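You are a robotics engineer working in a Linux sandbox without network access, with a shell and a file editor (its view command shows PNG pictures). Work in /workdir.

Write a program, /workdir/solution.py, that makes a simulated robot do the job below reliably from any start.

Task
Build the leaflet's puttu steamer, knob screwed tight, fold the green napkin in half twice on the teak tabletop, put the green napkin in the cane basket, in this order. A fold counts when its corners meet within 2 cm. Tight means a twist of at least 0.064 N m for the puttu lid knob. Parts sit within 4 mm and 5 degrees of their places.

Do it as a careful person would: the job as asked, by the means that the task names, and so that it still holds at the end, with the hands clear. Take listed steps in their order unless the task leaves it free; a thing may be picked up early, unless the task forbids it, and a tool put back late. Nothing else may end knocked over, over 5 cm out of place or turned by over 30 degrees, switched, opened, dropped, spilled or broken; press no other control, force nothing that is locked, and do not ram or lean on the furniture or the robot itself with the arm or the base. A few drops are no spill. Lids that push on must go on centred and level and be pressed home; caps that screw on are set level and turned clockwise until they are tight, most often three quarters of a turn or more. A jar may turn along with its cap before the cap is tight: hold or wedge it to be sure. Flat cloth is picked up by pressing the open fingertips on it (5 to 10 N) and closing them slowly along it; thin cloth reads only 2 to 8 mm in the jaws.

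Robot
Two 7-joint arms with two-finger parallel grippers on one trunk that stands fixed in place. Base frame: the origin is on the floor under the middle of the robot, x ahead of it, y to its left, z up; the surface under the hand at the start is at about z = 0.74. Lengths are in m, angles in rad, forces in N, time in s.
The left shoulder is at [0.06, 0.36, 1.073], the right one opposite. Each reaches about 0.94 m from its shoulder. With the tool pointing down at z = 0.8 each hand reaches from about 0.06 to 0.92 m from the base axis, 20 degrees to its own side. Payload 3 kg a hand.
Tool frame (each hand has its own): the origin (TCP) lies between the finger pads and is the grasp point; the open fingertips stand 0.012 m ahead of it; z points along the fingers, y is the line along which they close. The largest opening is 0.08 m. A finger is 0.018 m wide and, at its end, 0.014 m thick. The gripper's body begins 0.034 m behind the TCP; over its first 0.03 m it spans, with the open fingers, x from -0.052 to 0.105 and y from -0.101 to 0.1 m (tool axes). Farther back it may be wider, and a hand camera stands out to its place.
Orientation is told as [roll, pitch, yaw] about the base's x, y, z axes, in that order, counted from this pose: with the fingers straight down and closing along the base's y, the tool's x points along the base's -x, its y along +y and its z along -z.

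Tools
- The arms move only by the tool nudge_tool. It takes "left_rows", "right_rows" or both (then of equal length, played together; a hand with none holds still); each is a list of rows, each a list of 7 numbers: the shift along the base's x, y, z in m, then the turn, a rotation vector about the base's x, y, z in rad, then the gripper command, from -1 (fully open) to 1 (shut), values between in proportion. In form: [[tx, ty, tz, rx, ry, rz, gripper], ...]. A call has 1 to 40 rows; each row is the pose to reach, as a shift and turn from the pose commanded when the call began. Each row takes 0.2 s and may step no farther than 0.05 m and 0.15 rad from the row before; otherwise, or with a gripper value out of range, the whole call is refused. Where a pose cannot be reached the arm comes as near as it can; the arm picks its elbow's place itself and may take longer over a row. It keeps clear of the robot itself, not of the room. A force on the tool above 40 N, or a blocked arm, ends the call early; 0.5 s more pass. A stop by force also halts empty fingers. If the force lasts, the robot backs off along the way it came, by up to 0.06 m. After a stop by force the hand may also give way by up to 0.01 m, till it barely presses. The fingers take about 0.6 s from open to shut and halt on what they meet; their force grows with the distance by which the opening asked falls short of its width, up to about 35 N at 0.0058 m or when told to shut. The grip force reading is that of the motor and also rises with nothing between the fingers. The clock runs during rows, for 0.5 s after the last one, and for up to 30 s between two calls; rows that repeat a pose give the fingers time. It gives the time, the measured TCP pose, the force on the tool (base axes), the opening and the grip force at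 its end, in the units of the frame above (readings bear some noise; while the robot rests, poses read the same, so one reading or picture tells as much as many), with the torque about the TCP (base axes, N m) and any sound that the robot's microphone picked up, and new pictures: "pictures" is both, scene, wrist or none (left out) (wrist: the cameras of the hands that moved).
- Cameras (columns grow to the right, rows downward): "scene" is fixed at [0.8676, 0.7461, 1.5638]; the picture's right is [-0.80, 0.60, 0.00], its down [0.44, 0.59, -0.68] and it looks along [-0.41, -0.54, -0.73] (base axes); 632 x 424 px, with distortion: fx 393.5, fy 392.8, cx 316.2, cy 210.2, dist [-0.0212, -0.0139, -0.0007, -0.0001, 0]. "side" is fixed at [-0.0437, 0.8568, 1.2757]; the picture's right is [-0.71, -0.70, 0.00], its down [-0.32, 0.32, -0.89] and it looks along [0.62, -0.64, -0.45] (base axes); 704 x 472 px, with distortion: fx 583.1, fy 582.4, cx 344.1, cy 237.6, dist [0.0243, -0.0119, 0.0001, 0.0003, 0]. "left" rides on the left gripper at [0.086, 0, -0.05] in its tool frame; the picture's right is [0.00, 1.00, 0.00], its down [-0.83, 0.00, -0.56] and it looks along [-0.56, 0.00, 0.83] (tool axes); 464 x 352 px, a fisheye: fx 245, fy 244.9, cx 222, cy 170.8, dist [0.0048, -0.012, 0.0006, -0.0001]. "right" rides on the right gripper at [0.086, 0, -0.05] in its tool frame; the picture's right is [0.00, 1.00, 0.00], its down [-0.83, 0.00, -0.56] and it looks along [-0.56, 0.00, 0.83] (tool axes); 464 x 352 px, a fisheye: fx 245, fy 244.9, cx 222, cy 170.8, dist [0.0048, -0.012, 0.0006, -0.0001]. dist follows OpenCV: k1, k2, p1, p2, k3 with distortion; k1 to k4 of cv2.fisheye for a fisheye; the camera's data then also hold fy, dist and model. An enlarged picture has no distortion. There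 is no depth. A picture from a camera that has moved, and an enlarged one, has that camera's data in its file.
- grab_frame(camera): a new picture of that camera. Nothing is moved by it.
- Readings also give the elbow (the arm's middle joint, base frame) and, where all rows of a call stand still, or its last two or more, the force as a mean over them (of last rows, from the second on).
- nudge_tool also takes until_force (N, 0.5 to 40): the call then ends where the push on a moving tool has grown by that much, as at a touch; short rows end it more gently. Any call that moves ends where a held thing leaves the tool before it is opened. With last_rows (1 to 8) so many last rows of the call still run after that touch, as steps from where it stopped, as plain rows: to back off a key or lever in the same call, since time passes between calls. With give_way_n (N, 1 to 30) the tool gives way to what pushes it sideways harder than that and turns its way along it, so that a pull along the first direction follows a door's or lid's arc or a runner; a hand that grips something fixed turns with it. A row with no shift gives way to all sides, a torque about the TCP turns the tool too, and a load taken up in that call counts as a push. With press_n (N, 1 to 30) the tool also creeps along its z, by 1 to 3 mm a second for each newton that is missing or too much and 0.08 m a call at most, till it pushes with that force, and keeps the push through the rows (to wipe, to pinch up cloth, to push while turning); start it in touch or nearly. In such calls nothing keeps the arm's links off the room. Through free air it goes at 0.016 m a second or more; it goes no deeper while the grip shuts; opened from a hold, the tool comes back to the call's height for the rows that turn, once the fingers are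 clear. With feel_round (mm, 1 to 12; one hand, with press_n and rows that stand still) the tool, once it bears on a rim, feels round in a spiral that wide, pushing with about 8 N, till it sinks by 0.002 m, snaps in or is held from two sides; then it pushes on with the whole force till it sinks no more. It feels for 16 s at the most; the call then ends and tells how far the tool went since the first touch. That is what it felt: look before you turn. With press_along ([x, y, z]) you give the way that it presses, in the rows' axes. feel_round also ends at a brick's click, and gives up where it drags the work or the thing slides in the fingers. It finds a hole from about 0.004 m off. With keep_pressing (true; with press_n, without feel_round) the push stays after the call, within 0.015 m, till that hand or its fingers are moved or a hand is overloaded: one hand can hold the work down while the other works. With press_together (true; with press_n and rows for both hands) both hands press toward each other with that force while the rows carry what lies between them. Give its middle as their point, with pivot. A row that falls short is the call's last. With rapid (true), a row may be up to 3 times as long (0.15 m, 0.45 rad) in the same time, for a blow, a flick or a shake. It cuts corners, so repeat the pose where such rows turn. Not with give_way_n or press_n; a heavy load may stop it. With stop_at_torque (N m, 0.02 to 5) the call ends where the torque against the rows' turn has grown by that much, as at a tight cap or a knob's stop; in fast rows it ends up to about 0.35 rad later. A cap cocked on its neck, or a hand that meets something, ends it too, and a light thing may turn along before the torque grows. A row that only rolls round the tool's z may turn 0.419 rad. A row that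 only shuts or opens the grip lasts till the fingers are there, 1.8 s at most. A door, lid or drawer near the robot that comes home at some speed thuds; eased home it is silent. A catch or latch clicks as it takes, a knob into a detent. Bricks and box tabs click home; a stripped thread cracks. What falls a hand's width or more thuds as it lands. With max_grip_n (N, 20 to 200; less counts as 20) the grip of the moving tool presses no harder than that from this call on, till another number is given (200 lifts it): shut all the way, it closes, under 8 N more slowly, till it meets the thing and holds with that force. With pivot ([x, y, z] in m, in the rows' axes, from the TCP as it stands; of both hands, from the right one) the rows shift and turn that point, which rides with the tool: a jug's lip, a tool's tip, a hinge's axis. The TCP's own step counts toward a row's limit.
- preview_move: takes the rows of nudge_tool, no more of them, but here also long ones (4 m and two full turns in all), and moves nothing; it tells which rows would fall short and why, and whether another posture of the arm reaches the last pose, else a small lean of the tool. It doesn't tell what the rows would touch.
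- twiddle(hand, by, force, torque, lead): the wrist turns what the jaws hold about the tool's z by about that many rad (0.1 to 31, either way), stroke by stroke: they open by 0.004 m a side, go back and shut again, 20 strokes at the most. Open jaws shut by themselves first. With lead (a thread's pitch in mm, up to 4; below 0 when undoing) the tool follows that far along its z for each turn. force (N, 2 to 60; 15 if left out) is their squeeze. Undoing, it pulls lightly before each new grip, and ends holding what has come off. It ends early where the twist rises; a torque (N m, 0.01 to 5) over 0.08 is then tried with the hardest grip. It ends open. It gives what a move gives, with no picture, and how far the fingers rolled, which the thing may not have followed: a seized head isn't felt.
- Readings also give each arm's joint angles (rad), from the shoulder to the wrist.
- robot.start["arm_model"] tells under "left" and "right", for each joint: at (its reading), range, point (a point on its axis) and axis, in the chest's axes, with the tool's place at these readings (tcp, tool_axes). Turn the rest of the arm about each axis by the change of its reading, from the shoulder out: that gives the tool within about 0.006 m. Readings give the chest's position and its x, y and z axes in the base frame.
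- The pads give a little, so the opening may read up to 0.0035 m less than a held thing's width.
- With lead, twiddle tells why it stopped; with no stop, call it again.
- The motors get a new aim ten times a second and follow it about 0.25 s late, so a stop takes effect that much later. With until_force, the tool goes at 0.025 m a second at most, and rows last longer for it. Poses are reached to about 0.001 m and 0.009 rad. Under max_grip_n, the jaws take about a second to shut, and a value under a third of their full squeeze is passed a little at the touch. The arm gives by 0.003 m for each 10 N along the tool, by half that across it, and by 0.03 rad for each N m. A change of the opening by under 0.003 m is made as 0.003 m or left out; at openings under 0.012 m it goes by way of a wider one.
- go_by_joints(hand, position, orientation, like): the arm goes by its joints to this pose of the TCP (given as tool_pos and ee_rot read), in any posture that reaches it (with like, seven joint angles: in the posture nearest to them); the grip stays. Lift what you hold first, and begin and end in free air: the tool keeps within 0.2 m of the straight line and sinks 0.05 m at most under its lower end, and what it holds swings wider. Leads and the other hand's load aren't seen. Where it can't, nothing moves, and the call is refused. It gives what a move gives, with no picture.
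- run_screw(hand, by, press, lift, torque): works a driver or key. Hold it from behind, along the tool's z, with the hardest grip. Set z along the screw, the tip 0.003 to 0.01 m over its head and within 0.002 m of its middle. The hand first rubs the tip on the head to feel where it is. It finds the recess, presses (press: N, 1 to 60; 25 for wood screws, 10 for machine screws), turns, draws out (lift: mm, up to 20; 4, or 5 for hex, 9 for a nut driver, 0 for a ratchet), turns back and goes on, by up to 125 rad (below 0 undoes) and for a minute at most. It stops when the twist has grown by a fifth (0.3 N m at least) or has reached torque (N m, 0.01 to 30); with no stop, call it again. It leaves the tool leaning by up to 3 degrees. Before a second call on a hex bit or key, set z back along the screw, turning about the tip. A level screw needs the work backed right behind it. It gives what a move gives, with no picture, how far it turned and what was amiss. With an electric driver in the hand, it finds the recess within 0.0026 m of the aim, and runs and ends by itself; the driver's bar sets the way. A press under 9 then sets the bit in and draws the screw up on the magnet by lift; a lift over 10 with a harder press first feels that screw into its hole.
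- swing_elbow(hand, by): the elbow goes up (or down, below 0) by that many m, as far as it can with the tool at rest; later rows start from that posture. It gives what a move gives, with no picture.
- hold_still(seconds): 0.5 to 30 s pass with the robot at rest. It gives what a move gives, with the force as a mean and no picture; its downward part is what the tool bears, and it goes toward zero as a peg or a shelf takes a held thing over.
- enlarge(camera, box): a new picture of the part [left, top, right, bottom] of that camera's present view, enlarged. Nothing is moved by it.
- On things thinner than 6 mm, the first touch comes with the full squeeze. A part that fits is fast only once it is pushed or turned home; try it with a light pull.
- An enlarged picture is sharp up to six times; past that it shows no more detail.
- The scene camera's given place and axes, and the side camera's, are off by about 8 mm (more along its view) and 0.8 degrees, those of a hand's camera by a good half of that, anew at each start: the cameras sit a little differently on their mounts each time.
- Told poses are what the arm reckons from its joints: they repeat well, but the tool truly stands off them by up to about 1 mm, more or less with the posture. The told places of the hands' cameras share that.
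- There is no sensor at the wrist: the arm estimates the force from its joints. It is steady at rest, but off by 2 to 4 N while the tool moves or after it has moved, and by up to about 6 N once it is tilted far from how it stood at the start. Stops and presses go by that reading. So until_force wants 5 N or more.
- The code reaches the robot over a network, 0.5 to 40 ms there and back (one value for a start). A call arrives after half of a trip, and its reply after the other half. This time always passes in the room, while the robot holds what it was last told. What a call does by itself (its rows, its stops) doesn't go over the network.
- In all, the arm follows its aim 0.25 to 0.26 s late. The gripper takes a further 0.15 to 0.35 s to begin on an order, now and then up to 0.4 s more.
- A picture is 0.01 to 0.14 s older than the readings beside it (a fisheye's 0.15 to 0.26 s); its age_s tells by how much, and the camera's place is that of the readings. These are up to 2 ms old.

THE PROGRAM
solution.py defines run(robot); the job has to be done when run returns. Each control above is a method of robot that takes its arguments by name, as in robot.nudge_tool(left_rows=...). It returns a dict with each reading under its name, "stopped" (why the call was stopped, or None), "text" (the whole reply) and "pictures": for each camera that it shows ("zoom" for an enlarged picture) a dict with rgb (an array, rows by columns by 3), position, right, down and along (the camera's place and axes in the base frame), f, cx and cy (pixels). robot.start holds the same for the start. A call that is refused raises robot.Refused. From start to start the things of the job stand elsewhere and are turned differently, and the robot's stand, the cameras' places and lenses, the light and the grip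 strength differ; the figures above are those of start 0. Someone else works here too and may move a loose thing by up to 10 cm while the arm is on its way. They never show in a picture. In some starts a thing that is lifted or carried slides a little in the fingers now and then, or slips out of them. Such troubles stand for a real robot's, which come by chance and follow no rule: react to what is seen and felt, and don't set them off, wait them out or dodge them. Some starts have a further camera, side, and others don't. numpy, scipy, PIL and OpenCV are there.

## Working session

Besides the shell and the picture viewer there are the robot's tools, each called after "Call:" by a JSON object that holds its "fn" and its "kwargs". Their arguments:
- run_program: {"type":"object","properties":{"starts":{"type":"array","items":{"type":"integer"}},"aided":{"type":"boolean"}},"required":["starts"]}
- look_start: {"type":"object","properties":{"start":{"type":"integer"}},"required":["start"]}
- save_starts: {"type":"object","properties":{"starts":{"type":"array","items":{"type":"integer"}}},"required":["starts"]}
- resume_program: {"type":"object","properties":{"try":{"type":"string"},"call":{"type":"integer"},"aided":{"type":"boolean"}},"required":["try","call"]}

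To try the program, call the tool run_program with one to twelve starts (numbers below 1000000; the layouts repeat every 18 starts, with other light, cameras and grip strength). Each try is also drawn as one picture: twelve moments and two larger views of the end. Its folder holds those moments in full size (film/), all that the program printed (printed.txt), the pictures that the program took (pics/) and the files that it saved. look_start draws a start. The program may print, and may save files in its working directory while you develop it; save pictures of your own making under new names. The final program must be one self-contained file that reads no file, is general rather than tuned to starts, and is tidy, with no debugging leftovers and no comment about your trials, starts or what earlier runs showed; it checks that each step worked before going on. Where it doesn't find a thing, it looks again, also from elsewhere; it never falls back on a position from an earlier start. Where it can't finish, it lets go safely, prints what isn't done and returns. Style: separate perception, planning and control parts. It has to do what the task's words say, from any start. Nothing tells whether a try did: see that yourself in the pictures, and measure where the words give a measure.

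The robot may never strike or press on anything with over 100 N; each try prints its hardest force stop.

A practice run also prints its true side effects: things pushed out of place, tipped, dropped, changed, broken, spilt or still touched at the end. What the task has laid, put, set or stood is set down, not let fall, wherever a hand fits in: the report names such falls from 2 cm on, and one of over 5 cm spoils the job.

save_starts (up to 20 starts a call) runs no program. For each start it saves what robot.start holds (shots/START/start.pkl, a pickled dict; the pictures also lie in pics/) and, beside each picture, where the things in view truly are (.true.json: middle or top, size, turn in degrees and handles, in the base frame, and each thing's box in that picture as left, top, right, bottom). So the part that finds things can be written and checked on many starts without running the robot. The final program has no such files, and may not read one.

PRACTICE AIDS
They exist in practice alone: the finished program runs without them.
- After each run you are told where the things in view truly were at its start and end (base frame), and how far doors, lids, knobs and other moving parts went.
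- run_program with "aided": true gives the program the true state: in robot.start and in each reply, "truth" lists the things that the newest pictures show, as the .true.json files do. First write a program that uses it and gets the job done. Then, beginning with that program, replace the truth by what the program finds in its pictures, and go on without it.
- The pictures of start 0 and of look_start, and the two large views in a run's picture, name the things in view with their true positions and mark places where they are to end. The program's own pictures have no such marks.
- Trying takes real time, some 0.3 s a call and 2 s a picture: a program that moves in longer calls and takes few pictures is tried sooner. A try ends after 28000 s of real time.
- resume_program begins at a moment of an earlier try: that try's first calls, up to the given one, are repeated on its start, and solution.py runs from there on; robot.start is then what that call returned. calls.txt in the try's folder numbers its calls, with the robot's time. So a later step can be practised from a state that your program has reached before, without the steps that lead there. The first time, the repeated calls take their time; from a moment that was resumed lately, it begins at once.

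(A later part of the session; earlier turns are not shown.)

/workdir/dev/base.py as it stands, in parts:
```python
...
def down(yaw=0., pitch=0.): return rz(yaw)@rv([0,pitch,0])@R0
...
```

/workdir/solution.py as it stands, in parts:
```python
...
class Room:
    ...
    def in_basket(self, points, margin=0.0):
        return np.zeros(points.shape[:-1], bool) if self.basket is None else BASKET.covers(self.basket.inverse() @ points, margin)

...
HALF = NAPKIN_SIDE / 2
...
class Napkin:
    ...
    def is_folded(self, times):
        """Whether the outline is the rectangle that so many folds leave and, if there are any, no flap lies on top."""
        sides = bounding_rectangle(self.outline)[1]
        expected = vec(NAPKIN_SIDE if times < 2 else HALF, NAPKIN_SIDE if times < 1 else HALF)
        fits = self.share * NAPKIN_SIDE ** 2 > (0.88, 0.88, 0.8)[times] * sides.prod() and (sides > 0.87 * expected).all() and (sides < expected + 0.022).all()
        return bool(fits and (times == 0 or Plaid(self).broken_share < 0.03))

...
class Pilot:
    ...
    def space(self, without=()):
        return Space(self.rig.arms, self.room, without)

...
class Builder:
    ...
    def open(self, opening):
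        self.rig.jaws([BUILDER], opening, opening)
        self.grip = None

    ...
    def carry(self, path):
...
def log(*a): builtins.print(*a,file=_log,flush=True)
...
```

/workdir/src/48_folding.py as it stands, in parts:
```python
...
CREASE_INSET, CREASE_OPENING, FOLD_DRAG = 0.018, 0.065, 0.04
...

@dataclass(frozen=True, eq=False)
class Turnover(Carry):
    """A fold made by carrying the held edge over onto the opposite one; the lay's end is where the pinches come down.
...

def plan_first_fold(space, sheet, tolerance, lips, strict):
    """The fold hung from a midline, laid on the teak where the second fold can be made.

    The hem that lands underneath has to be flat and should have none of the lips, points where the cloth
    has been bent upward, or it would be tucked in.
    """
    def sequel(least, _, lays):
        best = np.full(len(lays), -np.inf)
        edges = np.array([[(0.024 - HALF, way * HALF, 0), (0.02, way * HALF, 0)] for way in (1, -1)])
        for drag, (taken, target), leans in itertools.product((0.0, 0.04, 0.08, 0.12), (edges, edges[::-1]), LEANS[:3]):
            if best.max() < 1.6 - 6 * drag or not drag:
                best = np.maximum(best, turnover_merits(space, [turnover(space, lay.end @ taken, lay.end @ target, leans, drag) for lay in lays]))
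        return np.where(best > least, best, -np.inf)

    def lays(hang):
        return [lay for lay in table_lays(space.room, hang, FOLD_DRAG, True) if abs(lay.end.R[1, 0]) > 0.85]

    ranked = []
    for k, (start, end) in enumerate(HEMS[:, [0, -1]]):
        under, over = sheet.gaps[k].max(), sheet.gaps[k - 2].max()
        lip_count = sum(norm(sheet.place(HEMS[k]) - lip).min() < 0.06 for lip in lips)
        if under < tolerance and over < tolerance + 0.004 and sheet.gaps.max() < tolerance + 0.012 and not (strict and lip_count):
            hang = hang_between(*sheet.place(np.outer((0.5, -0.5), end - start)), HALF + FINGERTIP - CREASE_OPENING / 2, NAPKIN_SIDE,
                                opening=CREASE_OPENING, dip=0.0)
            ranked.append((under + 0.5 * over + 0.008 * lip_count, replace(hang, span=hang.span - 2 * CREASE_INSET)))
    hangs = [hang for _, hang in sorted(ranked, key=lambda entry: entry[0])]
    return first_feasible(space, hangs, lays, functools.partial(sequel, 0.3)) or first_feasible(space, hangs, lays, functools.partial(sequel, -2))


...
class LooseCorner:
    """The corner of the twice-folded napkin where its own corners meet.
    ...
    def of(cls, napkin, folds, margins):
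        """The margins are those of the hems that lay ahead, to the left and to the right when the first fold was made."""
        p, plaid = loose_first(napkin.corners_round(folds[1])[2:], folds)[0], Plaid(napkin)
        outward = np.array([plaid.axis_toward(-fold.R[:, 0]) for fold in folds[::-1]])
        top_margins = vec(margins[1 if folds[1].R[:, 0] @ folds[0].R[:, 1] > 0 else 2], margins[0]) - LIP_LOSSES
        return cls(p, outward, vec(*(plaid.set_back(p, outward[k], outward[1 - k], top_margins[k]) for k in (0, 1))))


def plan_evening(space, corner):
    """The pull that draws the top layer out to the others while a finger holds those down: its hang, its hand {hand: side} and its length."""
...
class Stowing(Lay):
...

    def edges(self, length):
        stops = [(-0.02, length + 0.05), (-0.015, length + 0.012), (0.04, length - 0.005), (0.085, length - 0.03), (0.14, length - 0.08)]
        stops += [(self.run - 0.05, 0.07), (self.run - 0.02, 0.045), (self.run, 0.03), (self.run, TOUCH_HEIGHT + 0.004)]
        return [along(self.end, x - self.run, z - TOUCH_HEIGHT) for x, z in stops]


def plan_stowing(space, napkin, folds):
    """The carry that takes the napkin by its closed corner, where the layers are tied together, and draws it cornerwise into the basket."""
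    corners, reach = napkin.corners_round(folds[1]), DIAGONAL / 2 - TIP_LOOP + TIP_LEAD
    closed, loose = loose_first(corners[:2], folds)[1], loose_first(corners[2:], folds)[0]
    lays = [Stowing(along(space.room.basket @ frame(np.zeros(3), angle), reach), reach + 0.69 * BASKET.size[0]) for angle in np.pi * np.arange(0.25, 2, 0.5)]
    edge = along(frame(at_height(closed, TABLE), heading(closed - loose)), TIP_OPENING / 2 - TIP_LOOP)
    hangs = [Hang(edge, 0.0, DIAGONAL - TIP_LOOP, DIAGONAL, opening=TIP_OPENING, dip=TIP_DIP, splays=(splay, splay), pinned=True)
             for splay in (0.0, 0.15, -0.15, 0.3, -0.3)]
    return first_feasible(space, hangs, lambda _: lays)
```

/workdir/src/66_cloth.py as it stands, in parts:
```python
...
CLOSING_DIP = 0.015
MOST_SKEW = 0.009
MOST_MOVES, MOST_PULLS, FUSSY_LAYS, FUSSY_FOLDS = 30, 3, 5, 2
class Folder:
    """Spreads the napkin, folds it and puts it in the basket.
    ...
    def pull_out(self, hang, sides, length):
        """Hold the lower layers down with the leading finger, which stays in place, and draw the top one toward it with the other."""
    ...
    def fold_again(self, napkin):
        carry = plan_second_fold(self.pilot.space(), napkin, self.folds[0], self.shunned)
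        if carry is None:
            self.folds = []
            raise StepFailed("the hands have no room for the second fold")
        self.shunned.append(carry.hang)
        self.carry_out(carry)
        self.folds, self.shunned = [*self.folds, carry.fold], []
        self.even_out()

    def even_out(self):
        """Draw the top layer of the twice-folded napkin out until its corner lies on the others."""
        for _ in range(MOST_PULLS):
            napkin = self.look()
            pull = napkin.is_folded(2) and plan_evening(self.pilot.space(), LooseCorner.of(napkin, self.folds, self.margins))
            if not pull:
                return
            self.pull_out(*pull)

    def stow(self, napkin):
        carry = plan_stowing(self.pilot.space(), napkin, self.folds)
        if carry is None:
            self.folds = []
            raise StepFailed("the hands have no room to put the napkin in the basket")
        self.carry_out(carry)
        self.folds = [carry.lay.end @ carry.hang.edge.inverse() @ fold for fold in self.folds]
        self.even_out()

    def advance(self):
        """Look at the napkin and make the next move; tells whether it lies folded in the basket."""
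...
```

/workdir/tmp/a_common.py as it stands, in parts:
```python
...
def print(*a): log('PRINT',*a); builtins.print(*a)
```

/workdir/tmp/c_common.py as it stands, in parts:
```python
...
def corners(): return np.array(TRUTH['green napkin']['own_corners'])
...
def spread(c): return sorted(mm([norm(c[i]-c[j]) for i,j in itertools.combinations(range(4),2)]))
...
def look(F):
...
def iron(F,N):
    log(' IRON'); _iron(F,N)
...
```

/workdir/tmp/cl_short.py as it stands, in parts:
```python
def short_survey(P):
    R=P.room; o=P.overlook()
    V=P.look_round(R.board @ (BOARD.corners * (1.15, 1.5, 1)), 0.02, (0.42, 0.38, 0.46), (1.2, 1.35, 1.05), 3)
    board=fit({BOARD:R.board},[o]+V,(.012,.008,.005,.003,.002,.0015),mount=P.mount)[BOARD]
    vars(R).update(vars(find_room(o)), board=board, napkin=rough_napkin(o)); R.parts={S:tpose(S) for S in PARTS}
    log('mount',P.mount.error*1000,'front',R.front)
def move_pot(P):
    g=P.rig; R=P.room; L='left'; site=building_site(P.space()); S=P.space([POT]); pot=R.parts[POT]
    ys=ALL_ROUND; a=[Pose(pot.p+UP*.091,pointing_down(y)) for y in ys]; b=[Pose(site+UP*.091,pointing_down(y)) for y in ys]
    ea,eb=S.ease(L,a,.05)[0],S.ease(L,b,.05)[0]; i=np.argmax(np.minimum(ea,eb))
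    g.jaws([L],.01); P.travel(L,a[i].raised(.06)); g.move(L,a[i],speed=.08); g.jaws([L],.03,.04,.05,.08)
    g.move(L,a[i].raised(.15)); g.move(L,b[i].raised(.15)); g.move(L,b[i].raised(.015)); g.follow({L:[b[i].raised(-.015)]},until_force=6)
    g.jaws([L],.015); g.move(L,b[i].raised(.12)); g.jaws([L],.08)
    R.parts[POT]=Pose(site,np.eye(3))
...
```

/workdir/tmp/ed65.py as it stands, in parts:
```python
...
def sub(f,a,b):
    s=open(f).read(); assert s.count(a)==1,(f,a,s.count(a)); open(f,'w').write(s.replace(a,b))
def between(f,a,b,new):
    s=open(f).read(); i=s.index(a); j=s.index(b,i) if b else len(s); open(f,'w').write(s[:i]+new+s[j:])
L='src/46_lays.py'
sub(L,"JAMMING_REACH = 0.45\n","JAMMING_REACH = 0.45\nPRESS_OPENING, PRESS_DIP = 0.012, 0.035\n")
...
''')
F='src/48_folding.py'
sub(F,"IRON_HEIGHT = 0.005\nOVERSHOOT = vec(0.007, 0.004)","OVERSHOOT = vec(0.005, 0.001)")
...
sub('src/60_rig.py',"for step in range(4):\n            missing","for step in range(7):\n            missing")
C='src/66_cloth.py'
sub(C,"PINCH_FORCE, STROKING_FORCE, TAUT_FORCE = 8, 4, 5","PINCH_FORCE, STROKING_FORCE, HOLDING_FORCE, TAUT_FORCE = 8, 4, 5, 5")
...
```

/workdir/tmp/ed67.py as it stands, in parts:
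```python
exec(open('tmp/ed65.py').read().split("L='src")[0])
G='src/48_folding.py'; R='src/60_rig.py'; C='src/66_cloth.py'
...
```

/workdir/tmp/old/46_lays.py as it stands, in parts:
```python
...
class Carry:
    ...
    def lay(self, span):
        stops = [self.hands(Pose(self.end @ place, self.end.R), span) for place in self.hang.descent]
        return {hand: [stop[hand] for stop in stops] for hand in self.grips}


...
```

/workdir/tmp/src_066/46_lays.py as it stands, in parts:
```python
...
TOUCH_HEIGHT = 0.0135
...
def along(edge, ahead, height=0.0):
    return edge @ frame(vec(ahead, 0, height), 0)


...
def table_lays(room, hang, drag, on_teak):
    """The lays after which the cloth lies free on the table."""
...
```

```bash
cd /workdir; cat src/47_spreading.py; grep -h -E "LOOK|PLAN|PRINT" runs/066_start228/log.txt | cut -c1-150 | tail -22; grep -h -E "LOOK|PLAN|PRINT" runs/066_start249/log.txt | cut -c1-150 | tail -16
```

```text
# ---------------------------------------------------------------------------
# Planning: spreading the napkin
# ---------------------------------------------------------------------------

HEM_INSET, OVERHANG = 0.013, 0.05
SKIM_INSET, SKIM_OPENING = 0.038, 0.042
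HEM_HANG_LENGTH = NAPKIN_SIDE - 0.025
FLAT_ENOUGH, WIDEST_FLAP, STROKE_HEIGHT = 0.011, 0.06, 0.0035


def outline_hangs(napkin, inset, **details):
    """Hangs from pairs of points near the outline, the most promising first.

    The best pair lies on one hem, far apart and clear of the corners, which keep a crease where they are pinched.
    """
    step = 8
    hem = napkin.hem
    near_hem = ndimage.uniform_filter1d(ndimage.maximum_filter1d(hem * 1.0, 11, mode="wrap"), 21, mode="wrap")[::step]
    points = (napkin.outline + inset * np.cross(UP, napkin.tangents))[::step]
    corners = np.array([tip.p for tip in napkin.tips if tip.may_be_corner] + [UP])
    to_corner = norm(points[:, None] - corners).min(axis=1)
    worth = 0.4 * near_hem - 30 * (OVERHANG - 0.008 - to_corner).clip(0)
    cloth = napkin.plan.grid[napkin.mask][::97]
    found = []
    for i, j in itertools.permutations(range(len(points)), 2):
        span, steps = norm(points[j] - points[i]), (j - i) * step % len(hem)
        if not NARROWEST_SPAN < span < WIDEST_SPAN - 0.05:
            continue
        behind = np.mean(np.cross(points[j] - points[i], cloth - points[i])[:, 2] > 0)
        straight = steps * OUTLINE_STEP < 1.15 * span
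        along_hem = straight * np.take(hem, i * step + np.arange(steps), mode="wrap").mean()
        if behind > 0.3:
            width = min(span + 0.18, NAPKIN_SIDE) if along_hem > 0.5 else NAPKIN_SIDE
            overhangs = np.minimum(to_corner[[j, i]], 0.12)
            hang = hang_between(points[j], points[i], HEM_HANG_LENGTH + HEM_INSET - inset, width, offset=(overhangs[0] - overhangs[1]) / 2,
                                slack=0.04 if along_hem > 0.5 else WIDEST_SPAN - span, **details)
            found.append((worth[i] + worth[j] + along_hem * np.interp(span, (0.11, 0.2), (0, 1)) + 3 * min(span, 0.26) + 0.6 * behind, hang))
    return [hang for _, hang in sorted(found, key=lambda entry: -entry[0])]


def tip_hangs(napkin):
    """Hangs from one point that sticks out, the farthest first."""
    tips = sorted(napkin.tips, key=lambda tip: -norm(tip.p - napkin.middle))
    return [Hang(frame(at_height(tip.p + 0.03 * tip.inward, TABLE), heading(-tip.inward) + angle), 0.0, 0.42, 0.22)
            for angle in (0, np.pi / 2) for tip in tips]


def hem_hangs(sheet):
    """Hangs from the hems of a spread napkin whose faults lie underneath, the most promising first.

    A flipped lay brings the faults to the top, where they can be stroked out; any other can only open those that trail.
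    """
    faults = sheet.gaps > FLAT_ENOUGH
    found = []
    for k, (start, end) in enumerate(HEMS[:, [0, -1]]):
        outward, onward = unit(start + end), unit(end - start)
        for overhangs in itertools.product(OVERHANG + vec(0, 0.02, 0.04), repeat=2):
            ends = np.array([end - overhangs[0] * onward, start + overhangs[1] * onward])
            on_flaps = (sheet.shortfall(ends + np.outer((0.012, -0.012), onward)) - 0.008).clip(0, 0.012).sum()
            ends -= np.outer(HEM_INSET + sheet.shortfall(ends), outward)
            hang = hang_between(*sheet.place(ends), HEM_HANG_LENGTH, NAPKIN_SIDE, offset=(overhangs[0] - overhangs[1]) / 2)
            worth = -60 * on_flaps - 10 * sum(overhangs) - 0.3 * abs(hang.edge.R[1, 0])
            found += [(worth + faults[k - 2].sum() / max(faults.sum(), 1), hang), (worth + 0.9, hang.reversed())]
    return [hang for _, hang in sorted(found, key=lambda entry: -entry[0])]


def takeable(space, hangs, shunned, count):
    """So many of the hangs, unlike each other and the shunned ones, as the hands can pinch."""
    chosen = []
    for start in range(0, min(len(hangs), 900), 150):
        batch = hangs[start:start + 150]
        for hang, ease in zip(batch, best_pick_eases(space, batch)):
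            is_new = all(hang.apart(known) > 0.035 or hang.flipped != known.flipped for known in chosen)
            if ease > 0.15 and is_new and all(hang.apart(known) > 0.06 for known in shunned):
                chosen.append(hang)
                if len(chosen) == count:
                    return chosen
    return chosen


def plan_relaying(space, hangs, plough_only=False):
    """The first of the hangs that can be laid out, with its trailing hem and a midline where they can be taken next."""
    room = space.room

    def lays(hang):
        plain = table_lays(room, hang, 0.03, False)
        return plain * (not plough_only) + ploughing(room, hang, plain, 1.0 if hang.is_hem else 0.3)

    def sequel(hang, options):
        def ease(ahead, aside, angle, **details):
            lines = [replace(hang, edge=lay.end @ frame(vec(ahead, aside, 0), angle), **details) for lay in options]
            return best_pick_eases(space, lines).clip(0, 0.4) / 0.4

        merits = 2 * ease(0.025 - hang.length, hang.offset, np.pi, span=0.24)
        if hang.flipped:
            merits += sum(0.5 * ease(way, 0, 0, dip=hang.rake, opening=PARTING) for way in (0.035, 0.055))
        if hang.is_hem:
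            across, lengthwise = (ease(0.035 - HALF, hang.offset, angle, span=NAPKIN_SIDE - 0.036, opening=0.065) for angle in (0, np.pi / 2))
            merits += 2 * across + lengthwise
        return merits

    return first_feasible(space, hangs, lays, sequel)


def plan_spreading(space, napkin, shunned, skimming):
    """A carry that spreads the napkin further; skimming, the fingers take only the top layer."""
    hangs = outline_hangs(napkin, SKIM_INSET, opening=SKIM_OPENING, dip=0.0) if skimming else outline_hangs(napkin, HEM_INSET)
    hangs = takeable(space, hangs, shunned, 8) + takeable(space, tip_hangs(napkin), shunned, 6)
    return plan_relaying(space, [way for hang in hangs for way in (hang, hang.reversed())[::-1 if hang.is_hem else 1]])


def plan_smoothing(space, sheet, shunned):
    hangs = takeable(space, hem_hangs(sheet), shunned, 10)
    return plan_relaying(space, hangs, plough_only=True) or plan_relaying(space, hangs)


def stroke_lines(sheet):
    """The lines (from, to) along which a finger can push open what is turned over at the napkin's rim."""
    lines = []
    for point in HEMS[:, :-1].reshape(-1, 2):
        outward = unit(np.trunc(point / (HALF - 0.001)))
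        is_corner, lack = bool(outward.all()), sheet.lack(point)
        gap = norm(lack) * (lack @ outward > 0)
        if FLAT_ENOUGH + (-0.002 if is_corner else 0.002) < gap < WIDEST_FLAP:
            way = unit(lack * (gap > 0) + 0.008 * outward)
            lines.append(sheet.place(point - 0.005 * outward + np.outer((-0.03 - 2 * max(gap, 0.008), 0.016), way)))
    return lines


def plan_stroke(space, line, last_hand):
    """The hand and the two ends of its path for a stroke just over the cloth, or None."""
    ahead, ranked = unit(line[1] - line[0]), []
    height = space.room.floor(np.linspace(*line, 5)[:, None] + ring(0.018, 0, 8)).max() + STROKE_HEIGHT
    for hand, yaw, rake in itertools.product(HANDS, np.arange(8) * np.pi / 4, (0.0, RAKE)):
        tool = Pose(np.zeros(3), turn(rake * np.cross(ahead, UP)) @ pointing_down(heading(ahead) + yaw))
        tips = tool @ np.array(list(itertools.product((-0.009, 0.009), (-0.014, 0.014), (FINGERTIP,))))
        poses = [tool.shifted(at_height(point, height - tips[:, 2].min())) for point in np.linspace(*line, 3)]
        ease = space.path_ease({hand: poses}, 0.0)
        if ease > 0.1:
            ranked.append((min(ease, 0.6) + 0.25 * (hand == last_hand) - 0.1 * abs(np.sin(2 * yaw)) - 0.2 * rake - 0.03 * tool.R[0, 0], hand, poses[::2]))
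    return max(ranked, key=lambda entry: entry[0])[1:] if ranked else None


LOOK n08 0.51 f0 0 [376, 222]  #190 t361 real 1049
 PLAN hemF span 0.258 -109>165 [103, 68] run 0.43  lr
LOOK n09 0.91 f0 1 [355, 354] sheet 0:s7/d7/z0 1:s4/d6/z6 2:s25/d29/z20 3:s26/d46/z16 hems [3, 14, 2, 2] #212 t420 real 1182
LOOK n10 0.93 f0 1 [372, 352] sheet 0:s8/d8/z0 1:s3/d5/z6 2:s7/d13/z5 3:s6/d17/z22 hems [3, 15, 4, 3] #235 t460 real 1228
LOOK n11 0.93 f0 1 [372, 352] sheet 0:s8/d8/z0 1:s3/d5/z6 2:s4/d19/z6 3:s7/d18/z22 hems [4, 13, 4, 3] #244 t475 real 1243
 PLAN hemPF span 0.255 -11>-8 [431, -18] run 0.48  lr
LOOK n12 0.93 f0 1 [356, 356] sheet 0:s4/d2/z6 1:s5/d3/z0 2:s35/d36/z0 3:s6/d3/z0 hems [3, 10, 1, 3] #267 t529 real 1351
LOOK n13 0.93 f0 1 [358, 355] sheet 0:s3/d2/z6 1:s5/d4/z0 2:s32/d38/z0 3:s6/d3/z0 hems [3, 13, 2, 3] #276 t546 real 1373
 PLAN hemPF span 0.253 -4>-8 [431, -18] run 0.48  lr
LOOK n14 0.93 f0 1 [359, 352] sheet 0:s5/d7/z8 1:s3/d4/z2 2:s7/d9/z7 3:s15/d27/z25 hems [2, 3, 5, 2] #302 t593 real 1481
LOOK n15 0.93 f0 1 [360, 352] sheet 0:s6/d8/z8 1:s3/d4/z2 2:s7/d9/z7 3:s4/d14/z20 hems [3, 3, 5, 2] #313 t611 real 1504
 PLAN fold span 0.313 -179>-120 [255, -5] run 0.27  lr
LOOK n16 0.49 f0 0 [362, 180] d [9, 28, 336, 342, 353, 360] z [6, 0, 2, 23] #332 t661 real 1628
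LOOK n17 0.49 f1 1 [365, 179] d [9, 24, 337, 345, 352, 361] z [4, 0, 3, 21] #361 t706 real 1725
 PLAN turn span 0.137 -30>-27 [169, 105] run 0.00 (0.0, 0.15) lr
PRINT a layer stayed on the table
LOOK n18 0.46 f1 1 [352, 181] d [11, 24, 326, 337, 342, 352] z [1, 1, 3, 21] #384 t737 real 1796
 PLAN turn span 0.136 -33>-27 [180, 105] run 0.00 (0.0, 0.15) lr
LOOK n19 0.26 f2 1 [192, 183] d [12, 18, 20, 24, 25, 28] z [16, 22, 0, 3] #426 t795 real 2054
LOOK n20 0.26 f2 1 [190, 181] d [13, 19, 25, 26, 26, 31] z [11, 22, 0, 1] #442 t817 real 2099
LOOK n21 0.26 f2 1 [190, 181] d [13, 19, 24, 25, 26, 30] z [11, 22, 0, 1] #458 t834 real 2136
LOOK n22 0.26 f2 1 [190, 181] d [13, 19, 25, 25, 25, 29] z [11, 22, 0, 2] #474 t852 real 2168
LOOK n11 0.45 f0 0 [455, 245]  #228 t493 real 1273
 PLAN hemF span 0.206 111>165 [148, 226] run 0.43  lr
LOOK n12 0.76 f0 0 [358, 346]  #246 t538 real 1391
 PLAN hemF span 0.253 146>158 [140, 267] run 0.43  lr
LOOK n13 0.94 f0 1 [358, 356] sheet 0:s8/d8/z0 1:s4/d4/z2 2:s7/d7/z0 3:s5/d6/z8 hems [3, 2, 4, 9] #265 t581 real 1485
 PLAN fold span 0.312 -21>-90 [250, 163] run 0.27  lr
LOOK n14 0.48 f0 0 [360, 180] d [12, 15, 344, 350, 352, 358] z [0, 3, 0, 0] #286 t627 real 1609
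LOOK n15 0.48 f1 1 [360, 180] d [10, 13, 346, 352, 353, 359] z [0, 3, 0, 0] #317 t668 real 1709
 PLAN turn span 0.134 -2>0 [145, 217] run 0.02 (0.0, 0.15) lr
LOOK n16 0.25 f2 0 [193, 185] d [9, 23, 64, 66, 86, 89] z [0, 1, 2, 3] #358 t725 real 1927
LOOK n17 0.25 f2 0 [193, 185] d [9, 23, 64, 66, 86, 89] z [0, 1, 2, 3] #362 t728 real 1932
PRINT Fold 2 is not neat and has to be made again.
PRINT Fold 1 is not neat and has to be made again.
 PLAN thruS span 0.163 -132>150 [221, 280] run 0.41  lr
PRINT a hand did not get to its place (out of reach)
LOOK n18 0.25 f0 0 [193, 185]  #371 t746 real 1957
```

```bash
cd /workdir; for d in runs/066_start*; do echo "== $d"; grep -E "back|PULL|PLAN (turn|stow)" $d/log.txt | cut -c1-130 | head -6; done
```

```text
== runs/066_start228
 PLAN turn span 0.139 -29>-28 [170, 108] run 0.00 (0.0, 0.15) lr
 PLAN turn span 0.137 -30>-27 [169, 105] run 0.00 (0.0, 0.15) lr
 PLAN turn span 0.136 -33>-27 [180, 105] run 0.00 (0.0, 0.15) lr
   back [11, 8] true 0(9,15,16) 1(26,15,22) 2(18,7,0) 3(28,0,3) xy 24 3d 28
 PULL left 5 dir 151 dip 0.014 0.0 5 [15] [4]
   back [12, 7] true 0(3,14,11) 1(26,15,22) 2(18,7,0) 3(29,0,1) xy 29 3d 31
== runs/066_start231
 PLAN turn span 0.142 6>6 [126, 187] run 0.00 (0.0, 0.15) lr
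   back [4, 8] true 0(-8,16,0) 1(2,1,2) 2(4,11,7) 3(3,7,7) xy 18 3d 18
   back [7, 8] true 0(-6,17,0) 1(4,1,2) 2(7,11,7) 3(6,7,7) xy 18 3d 18
 PLAN stow span 0.155 2>-57 [233, -202] run 0.18 (0.15, 0.0) lr
== runs/066_start232
== runs/066_start234
 PLAN turn span 0.128 -14>-15 [130, 66] run 0.00 (0.15, 0.0) lr
   back [8, 3] true 0(1,5,3) 1(2,11,0) 2(12,7,16) 3(0,6,6) xy 12 3d 19
   back [7, 3] true 0(1,4,3) 1(2,10,0) 2(12,6,16) 3(0,5,6) xy 12 3d 19
 PLAN stow span 0.142 -18>-11 [249, -312] run 0.18 (0.15, 0.0) lr
   back [18, -2] true 0(5,20,4) 1(1,29,3) 2(24,1,15) 3(3,11,4) xy 36 3d 38
 PULL right 12 dir 173 dip 0.028 0.0 6 [19] [5]
== runs/066_start235
 PLAN turn span 0.141 -174>-175 [355, 201] run 0.00 (0.15, 0.0) lr
 PLAN turn span 0.142 -174>-175 [345, 207] run 0.00 (0.15, 0.15) lr
   back [19, 12] true 0(17,11,2) 1(12,20,10) 2(18,-1,0) 3(11,33,1) xy 35 3d 35
 PULL left 13 dir 10 dip 0.028 0.0 6 [12] [4]
   back [21, 11] true 0(19,9,3) 1(11,21,8) 2(19,-1,0) 3(14,33,-1) xy 34 3d 34
 PULL left 15 dir 8 dip 0.028 0.0 7 [12] [5]
== runs/066_start237
 PLAN turn span 0.138 -7>-9 [94, 72] run 0.00 (0.15, 0.0) lr
   back [38, 10] true 0(22,9,16) 1(16,3,0) 2(0,9,0) 3(37,1,8) xy 38 3d 39
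 PULL left 32 dir 178 dip 0.028 0.0 6 [14] [5]
   back [32, 7] true 0(18,9,19) 1(10,3,4) 2(0,8,3) 3(30,1,9) xy 30 3d 31
 PULL left 26 dir 169 dip 0.028 0.0 7 [15] [1]
   back [32, 6] true 0(20,10,21) 1(12,2,7) 2(2,7,6) 3(27,4,12) xy 26 3d 27
== runs/066_start243
 PLAN turn span 0.131 2>-1 [93, 134] run 0.00 (0.0, 0.15) lr
   back [18, 13] true 0(4,4,10) 1(13,5,3) 2(1,20,0) 3(17,17,7) xy 19 3d 19
 PULL left 12 dir 179 dip 0.028 0.0 7 [15] [5]
   back [13, 15] true 0(-1,5,3) 1(7,7,0) 2(-1,21,0) 3(12,19,11) xy 19 3d 21
 PULL left 7 dir 176 dip 0.028 0.0 4 [16] [4]
   back [12, 16] true 0(-1,5,4) 1(7,8,1) 2(-1,22,0) 3(12,20,11) xy 20 3d 21
== runs/066_start246
 PLAN turn span 0.132 149>148 [457, -40] run 0.00 (0.15, 0.0) lr
   back [9, 7] true 0(8,7,11) 1(4,7,0) 2(0,1,0) 3(3,3,10) xy 10 3d 15
   back [9, 7] true 0(8,6,11) 1(4,7,0) 2(0,0,0) 3(3,3,10) xy 10 3d 15
 PLAN stow span 0.143 153>-179 [137, -328] run 0.18 (0.0, 0.15) lr
   back [1, -6] true 0(-2,30,17) 1(65,14,1) 2(49,-3,0) 3(-5,34,7) xy 72 3d 73
 PLAN stow span 0.130 149>176 [137, -323] run 0.18 (0.0, 0.15) lr
== runs/066_start249
 PLAN turn span 0.134 -2>0 [145, 217] run 0.02 (0.0, 0.15) lr
== runs/066_start252
 PLAN turn span 0.137 -22>-23 [118, 57] run 0.00 (0.15, 0.0) lr
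   back [27, -1] true 0(37,5,24) 1(17,13,2) 2(4,4,0) 3(33,-5,17) xy 34 3d 41
 PULL left 21 dir 154 dip 0.014 0.0 6 [15] [5]
   back [24, 2] true 0(34,7,25) 1(11,17,1) 2(3,7,2) 3(23,-2,17) xy 31 3d 39
 PULL left 18 dir 159 dip 0.014 0.0 5 [14] [5]
   back [25, 1] true 0(32,1,20) 1(14,18,0) 2(3,8,0) 3(20,-3,12) xy 30 3d 36
== runs/066_start253
 PLAN turn span 0.141 -6>-7 [95, 193] run 0.00 (0.0, 0.15) lr
   back [17, 1] true 0(18,3,12) 1(-3,11,4) 2(-4,11,0) 3(3,3,0) xy 24 3d 27
 PULL left 11 dir 167 dip 0.014 0.0 4 [16] [5]
   back [11, 2] true 0(11,3,11) 1(-1,7,3) 2(-3,7,0) 3(5,0,0) xy 14 3d 18
 PULL left 5 dir 164 dip 0.014 0.0 3 [16] [4]
   back [11, 1] true 0(11,6,11) 1(0,11,3) 2(-2,10,0) 3(6,3,0) xy 14 3d 17
== runs/066_start261
 PLAN turn span 0.124 -14>-16 [144, 75] run 0.04 (0.3, 0.0) lr
   back [29, 9] true 0(19,11,9) 1(9,0,0) 2(1,4,0) 3(29,7,11) xy 29 3d 31
 PULL left 23 dir 166 dip 0.014 0.0 5 [15] [4]
   back [24, 10] true 0(18,14,18) 1(5,2,2) 2(1,5,0) 3(25,11,16) xy 25 3d 29
 PULL left 18 dir 172 dip 0.014 0.0 5 [15] [4]
   back [22, 12] true 0(17,16,19) 1(6,2,2) 2(2,6,0) 3(22,13,15) xy 22 3d 27
```

```bash
cd /workdir; cat > tmp/ed68.py <<'EOF'
exec(open('tmp/ed65.py').read().split("L='src")[0])
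L='src/46_lays.py'; F='src/48_folding.py'; C='src/66_cloth.py'
between(L,'''    def edges(self, length):
        """The frames that the held edge passes''','''@dataclass(frozen=True, eq=False)
class Carry''','''    def stops(self, length):
        """How far ahead of its end, and how high, the held edge is on its way."""
        if self.plough:
            return [(-self.run, length + 0.04), (-self.run, length - 0.05), (0.15 - self.run, length - 0.08), (-0.13, 0.14)]
        return [(0.035 - self.run, length + 0.03), (0.14 - self.run, length - 0.04)]

    def edges(self, length):
        """The frames that the held edge passes as the cloth is drawn out and down."""
        return [along(self.end, x, z - TOUCH_HEIGHT) for x, z in [*self.stops(length), (0, 0.035), (0, TOUCH_HEIGHT + 0.004)]]


''')
between(F,'''    def edges(self, length):
        stops = [(-0.02, length + 0.05)''','''def plan_stowing''','''    def stops(self, length):
        onset = [(-0.02, length + 0.05), (-0.015, length + 0.012), (0.04, length - 0.005), (0.085, length - 0.03), (0.14, length - 0.08)]
        return [(x - self.run, z) for x, z in onset] + [(-0.05, 0.07), (-0.02, 0.045)]


''')
sub(F,'''def plan_first_fold(''','''class Draping(Lay):
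    """A lay that touches the lower hems down at a shallow angle, so that they trail and are not tucked in."""

    def stops(self, length):
        return [(-self.run, length + 0.04), (0.01 - self.run, length + 0.012), (-0.15, length - 0.014), (-0.1, length - 0.032),
                (-0.06, length - 0.06), (-0.03, length - 0.095)]


def draping(room, lay):
    """The draping that ends as the lay does, with as long a run as the basket leaves room for."""
    runs = np.linspace(0.3, 0.23, 6)
    behind = np.dstack([*np.meshgrid(-runs, np.linspace(-HALF, HALF, 5), indexing="ij"), np.zeros((len(runs), 5))])
    run = next(iter(runs[~room.in_basket(lay.end @ behind, 0.015).any(axis=1)]), runs[-1])
    return Draping(lay.end, run, lay.merit - 6 * (runs[0] - run))


def plan_first_fold(''')
sub(F,"return [lay for lay in table_lays(space.room, hang, FOLD_DRAG, True) if","return [draping(space.room, lay) for lay in table_lays(space.room, hang, FOLD_DRAG, True) if")
between(C,'''        self.folds, self.shunned = [*self.folds, carry.fold], []''','''    def stow(''','''        self.folds, self.shunned = [*self.folds, carry.fold], []
        self.even_out()

    def even_out(self):
        """Flatten the loose corner of the twice-folded napkin, then draw the top layer out for as long as that brings it nearer to the others."""
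        napkin, last_length = self.look(), np.inf
        if napkin.is_folded(2):
            self.iron(napkin)
        for _ in range(MOST_PULLS):
            napkin = self.look()
            pull = napkin.is_folded(2) and plan_evening(self.pilot.space(), LooseCorner.of(napkin, self.folds, self.margins))
            if not pull or pull[-1] > last_length - LEAST_GAIN:
                return
            self.pull_out(*pull)
            last_length = pull[-1]

''')
sub(C,"MOST_SKEW = 0.009","MOST_SKEW, LEAST_GAIN = 0.009, 0.003")
EOF
python tmp/ed68.py; cat > tmp/e_c5.py <<'EOF'
KEEP=[False]
def seed(P): return int(os.getcwd().split('start')[-1])
@guarded
def run(P):
    short_survey(P); move_pot(P); F=Folder(P)
    for i in range(24):
        if time.time()-T0>(1500 if not F.folds else 2100): break
        try:
            if F.advance(): log('STOWED',spread(corners())); return
        except StepFailed as e: print(e)
    F.look()
EOF
cat tmp/a_common.py tmp/c_common.py tmp/e_f1.py | dev/exp.sh; python dev/lint.py solution.py | grep UNDEF; time python tmp/dry2.py 064_start204 6 7 7 7 8 9 10 11 11 11 11 2>&1 | tail; cut -c1-140 tmp/dry/log.txt | tail -30
```

```text
UNDEFINED SAVED in restore 3053
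the corners of the first fold do not meet
False
False
False
  #99 t=141.4 nudge_tool 
  #100 t=142.5 nudge_tool 
  #101 t=143.2 nudge_tool 
  #102 t=143.9 nudge_tool 
  #103 t=144.6 nudge_tool 
  #104 t=145.3 nudge_tool 
  #105 t=146.0 nudge_tool 
  #106 t=146.7 nudge_tool 
  #107 t=147.4 nudge_tool 
  #108 t=148.1 nudge_tool 
  #109 t=148.8 nudge_tool 
  #110 t=150.3 nudge_tool 
  pinch [0.002, 0.002] z [-16.0, -16.0] #110
  #111 t=157.4 nudge_tool 
  #112 t=165.5 nudge_tool 
  taut 0.123 -> 0.405
  #113 t=170.8 nudge_tool 
  #114 t=171.5 nudge_tool 
  #115 t=172.2 nudge_tool 
  #116 t=172.9 nudge_tool 
  #117 t=173.6 nudge_tool 
  #118 t=174.3 nudge_tool 
  #119 t=175.0 nudge_tool 
  #120 t=175.7 nudge_tool 
  #121 t=176.4 nudge_tool 
  #122 t=177.1 nudge_tool 
  #123 t=178.8 nudge_tool 
  #124 t=179.9 nudge_tool 
  #125 t=181.0 nudge_tool 
PRINT False
real	0m22.427s
user	0m22.593s
sys	0m0.238s
```

```bash
cd /workdir; grep -E "PLAN|LOOK|skew" tmp/dry/log.txt | cut -c1-150; cat dev/t_chain4.py; time python dev/t_chain4.py 2>&1 | tail -30
```

```text
LOOK n01 0.91 f0 1 [355, 353] sheet 0:s8/d13/z14 1:s5/d4/z0 2:s5/d1/z0 3:s13/d21/z11 hems [2, 5, 14, 3] #5 t6 real 0
 PLAN fold span 0.315 85>90 [220, 136] run 0.27  lr
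LOOK n02 0.47 f0 0 [355, 181] d [2, 29, 333, 335, 349, 350] z [2, 0, 1, 26] #41 t49 real 9
  skew 44
LOOK n03 0.47 f0 0 [355, 181] d [2, 29, 333, 335, 349, 350] z [2, 0, 1, 26] #45 t51 real 9
 PLAN hemFS span 0.267 83>-98 [200, -118] run 0.41  lr
LOOK n04 0.47 f0 0 [355, 181]  #71 t94 real 13
 PLAN hemF span 0.253 83>180 [52, 236] run 0.43  lr
LOOK n05 0.24 f0 0 [185, 182]  #96 t135 real 16
 PLAN thruS span 0.123 153>172 [81, 376] run 0.41  lr
exec(open('/workdir/dev/t_chain.py').read().split("def one(k)")[0])
ISheet.gaps=property(lambda s:np.full((4,6),.004)+np.array([0,s.faults[0]*.02,0,0])[:,None])
ISheet.shortfall=lambda s,c:np.zeros(np.shape(c)[:-1])+.003
def nap(end,l,w):
    N=INap(end,l,w); N.middle=N.outline.mean(0); return N
def irons(S,N,folds): return ' i'+''.join(list(sd)[0][0]+('%.1f'%h.splays[0] if h.splays[0] else '') for h,sd in plan_ironing(S,N,folds))
def one(k):
    T=RO[k]; R=room_of(T); arms=Rig(FakeRobot(0)).arms
    R.parts={POT:Pose(at_height(R.board.p+vec(.0,.25,0),TABLE),np.eye(3))}; S=Space(arms,R)
    lane=(R.basket.p[1]+R.board.p[1])/2; out=['%2d %.3f'%(k,R.front)]
    h=hang_between(vec(R.front+.12,lane-.125,0),vec(R.front+.12,lane+.125,0),HEM_HANG_LENGTH,NAPKIN_SIDE)
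    C=plan_relaying(S,[h.reversed()],True) or plan_relaying(S,[h.reversed()]) or plan_relaying(S,[h]); out.append(show('hem',C,R)+(' fl' if C and C.hang.flipped else ''))
    if C is None: return ' '.join(out)
    lips=[C.lay.end@vec(.03,w*.18,0) for w in (1,-1)]
    sh=ISheet(C.lay.end@frame(vec(-.145,0,0),0)); t=time.time(); F=plan_first_fold(S,sh,.011,lips,True); out+=[show('| f1',F,R)+' %.0fs'%(time.time()-t)]
    if F:
        N=nap(F.lay.end,HALF-.002,NAPKIN_SIDE); out.append(irons(S,N,[F.lay.end]))
        F2=plan_second_fold(S,N,F.lay.end,[]); out.append(show('| f2',F2,R)+(' %s dr%.2f'%(F2.hang.splays,F2.lay.run) if F2 else ''))
        if F2:
            folds=[F.lay.end,F2.fold]; N=nap(along(F2.fold,-.02),HALF,HALF-.002); out.append(irons(S,N,folds))
            St=plan_stowing(S,N,folds); out.append(show('| st',St,R)+(' %s'%(St.hang.splays,) if St else ''))
            if St:
                M=St.lay.end@St.hang.edge.inverse(); out.append(irons(S,nap(along(St.lay.end,.022),HALF,HALF),[M@f for f in folds]))
    return ' '.join(out)
if __name__=='__main__':
    import multiprocessing as mp
    for r in mp.Pool(2).imap(one,[int(a) for a in sys.argv[1:]] or sorted(RO)): print(r,flush=True)
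 0 0.295 hem 0>0(0.45,0.02)P m0.6 e0.3 fl | f1 -180>-112(0.23,-0.10) m-0.0 e0.9 6s  ill | f2 -23>-22(0.14,0.01) m0.0 e0.8 (0.15, 0.0) dr0.00  il | st -67>-52(0.24,-0.38) m0.0 e0.6 (0.0, 0.0)  ir
 1 0.345 hem 0>0(0.37,0.20)P m1.0 e0.2 fl | f1 -180>82(0.23,0.22) m-0.5 e0.9 3s  ill | f2 -8>-8(0.09,0.17) m0.0 e0.9 (0.0, 0.15) dr0.00  il | st 37>58(0.21,-0.09) m0.0 e0.9 (0.0, 0.0)  il
 2 0.345 hem 0>-8(0.40,0.06)P m0.0 e0.5 fl | f1 173>90(0.22,0.20) m-0.1 e0.9 4s  ill | f2 0>0(0.09,0.14) m0.0 e0.8 (0.0, 0.15) dr0.00  il | st 45>34(0.28,-0.21) m0.0 e1.0 (0.0, 0.0)  ir
 3 0.295 hem 0>0(0.46,0.07)P m1.0 e0.2 fl | f1 -180>98(0.22,0.21) m-0.0 e0.9 5s  ill | f2 8>8(0.10,0.13) m0.0 e0.8 (0.0, 0.15) dr0.00  il | st 52>51(0.29,-0.22) m0.0 e1.0 (0.0, 0.0)  ir
 4 0.245 hem 0>-8(0.39,0.05)P m0.7 e0.2 fl | f1 173>-112(0.23,-0.00) m-0.0 e0.9 6s  ill | f2 -23>-22(0.14,0.11) m0.0 e0.8 (0.0, 0.15) dr0.00  il | st -67>-32(0.24,-0.32) m0.0 e1.0 (0.0, 0.0)  il
 5 0.395 hem 0>-83(0.24,0.06) m-1.4 e0.8 fl | f1 98>98(0.21,0.24) m-0.5 e1.0 7s  ill | f2 -172>-172(0.31,0.19) m0.0 e0.0 (0.15, 0.0) dr0.04  il | st 143>-152(0.18,-0.17) m0.0 e1.0 (0.0, 0.0)  ir
 6 0.295 hem 0>0(0.37,0.04)P m-0.1 e0.3 fl | f1 -180>-112(0.22,-0.08) m-0.0 e0.9 4s  ill | f2 -22>-23(0.12,0.03) m0.0 e1.0 (0.15, 0.0) dr0.00  il | st -67>-41(0.25,-0.35) m0.0 e0.6 (0.0, 0.0)  ir
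 7 0.345 hem 0>0(0.36,0.25)P m-0.4 e0.2 fl | f1 -180>98(0.21,0.31) m-0.4 e0.9 9s  ill | f2 -172>-172(0.31,0.26) m0.0 e0.0 (0.15, 0.0) dr0.04  il | st 143>145(0.11,-0.04) m0.0 e0.9 (0.0, 0.0)  il
 8 0.345 hem 0>0(0.39,0.15)P m0.7 e0.3 fl | f1 -180>82(0.22,0.23) m-0.6 e0.9 3s  ill | f2 -7>-8(0.08,0.19) m0.0 e0.9 (0.0, 0.15) dr0.00  il | st 37>139(0.11,-0.11) m0.0 e1.0 (0.0, 0.0)  il
 9 0.345 hem 0>0(0.42,0.08)P m0.6 e0.4 fl | f1 -180>90(0.22,0.20) m-0.1 e0.9 3s  ill | f2 0>0(0.09,0.13) m0.0 e0.8 (0.0, 0.15) dr0.00  il | st 45>47(0.25,-0.18) m0.0 e1.0 (0.0, 0.0)  ir
10 0.295 hem 0>-15(0.40,0.16)P m0.9 e0.2 fl | f1 165>82(0.23,0.31) m-0.0 e0.9 3s  ill | f2 -8>-8(0.09,0.26) m0.0 e0.8 (0.0, 0.15) dr0.00  il | st 37>127(0.10,-0.07) m0.0 e0.8 (0.0, 0.0)  il
11 0.345 hem 0>7(0.37,0.25)P m-0.2 e0.3 fl | f1 -172>90(0.19,0.27) m-0.6 e0.9 3s  ill | f2 0>-0(0.06,0.20) m0.0 e1.0 (0.0, 0.3) dr0.00  il | st 45>136(0.15,-0.07) m0.0 e0.9 (0.0, 0.0)  il
12 0.245 hem 0>0(0.37,0.05)P m1.0 e0.2 fl | f1 -180>-120(0.23,-0.00) m-0.0 e0.6 7s  ill | f2 -30>-30(0.14,0.12) m0.0 e0.9 (0.0, 0.15) dr0.00  il | st -75>-45(0.25,-0.39) m0.0 e1.0 (0.0, 0.0)  ir
13 0.295 hem 0>-15(0.40,0.06)P m0.4 e0.2 fl | f1 165>-105(0.21,-0.04) m-0.0 e0.9 3s  ill | f2 -15>-15(0.10,0.06) m0.0 e0.9 (0.15, 0.0) dr0.00  il | st NONE
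14 0.345 hem 0>0(0.36,0.21)P m0.7 e0.2 fl | f1 -180>90(0.22,0.27) m-0.1 e0.9 10s  ill | f2 180>-180(0.35,0.21) m0.0 e0.0 (0.15, 0.0) dr0.00  il | st 135>-134(0.19,-0.21) m0.0 e1.0 (0.0, 0.0)  ir
15 0.245 hem 0>0(0.42,0.20)P m-0.1 e0.2 fl | f1 -180>90(0.25,0.28) m-0.3 e0.8 4s  ill | f2 -0>-0(0.12,0.22) m0.0 e0.9 (0.0, 0.15) dr0.00  il | st 45>77(0.22,-0.07) m0.0 e0.7 (0.0, 0.0)  il
16 0.295 hem 0>0(0.37,0.08)P m1.0 e0.2 fl | f1 -180>-105(0.23,-0.05) m-0.0 e0.9 4s  ill | f2 -15>-15(0.12,0.04) m0.0 e0.9 (0.15, 0.0) dr0.00  il | st -60>-42(0.27,-0.32) m0.0 e0.6 (0.0, 0.0)  il
17 0.245 hem 0>0(0.39,0.13)P m1.0 e0.2 fl | f1 -180>-105(0.21,0.02) m-0.0 e0.5 5s  ill | f2 -15>-15(0.10,0.11) m0.0 e0.8 (0.0, 0.15) dr0.00  il | st -60>-44(0.23,-0.28) m0.0 e0.6 (0.0, 0.0)  il
real	2m16.513s
user	4m23.797s
sys	0m1.045s
```

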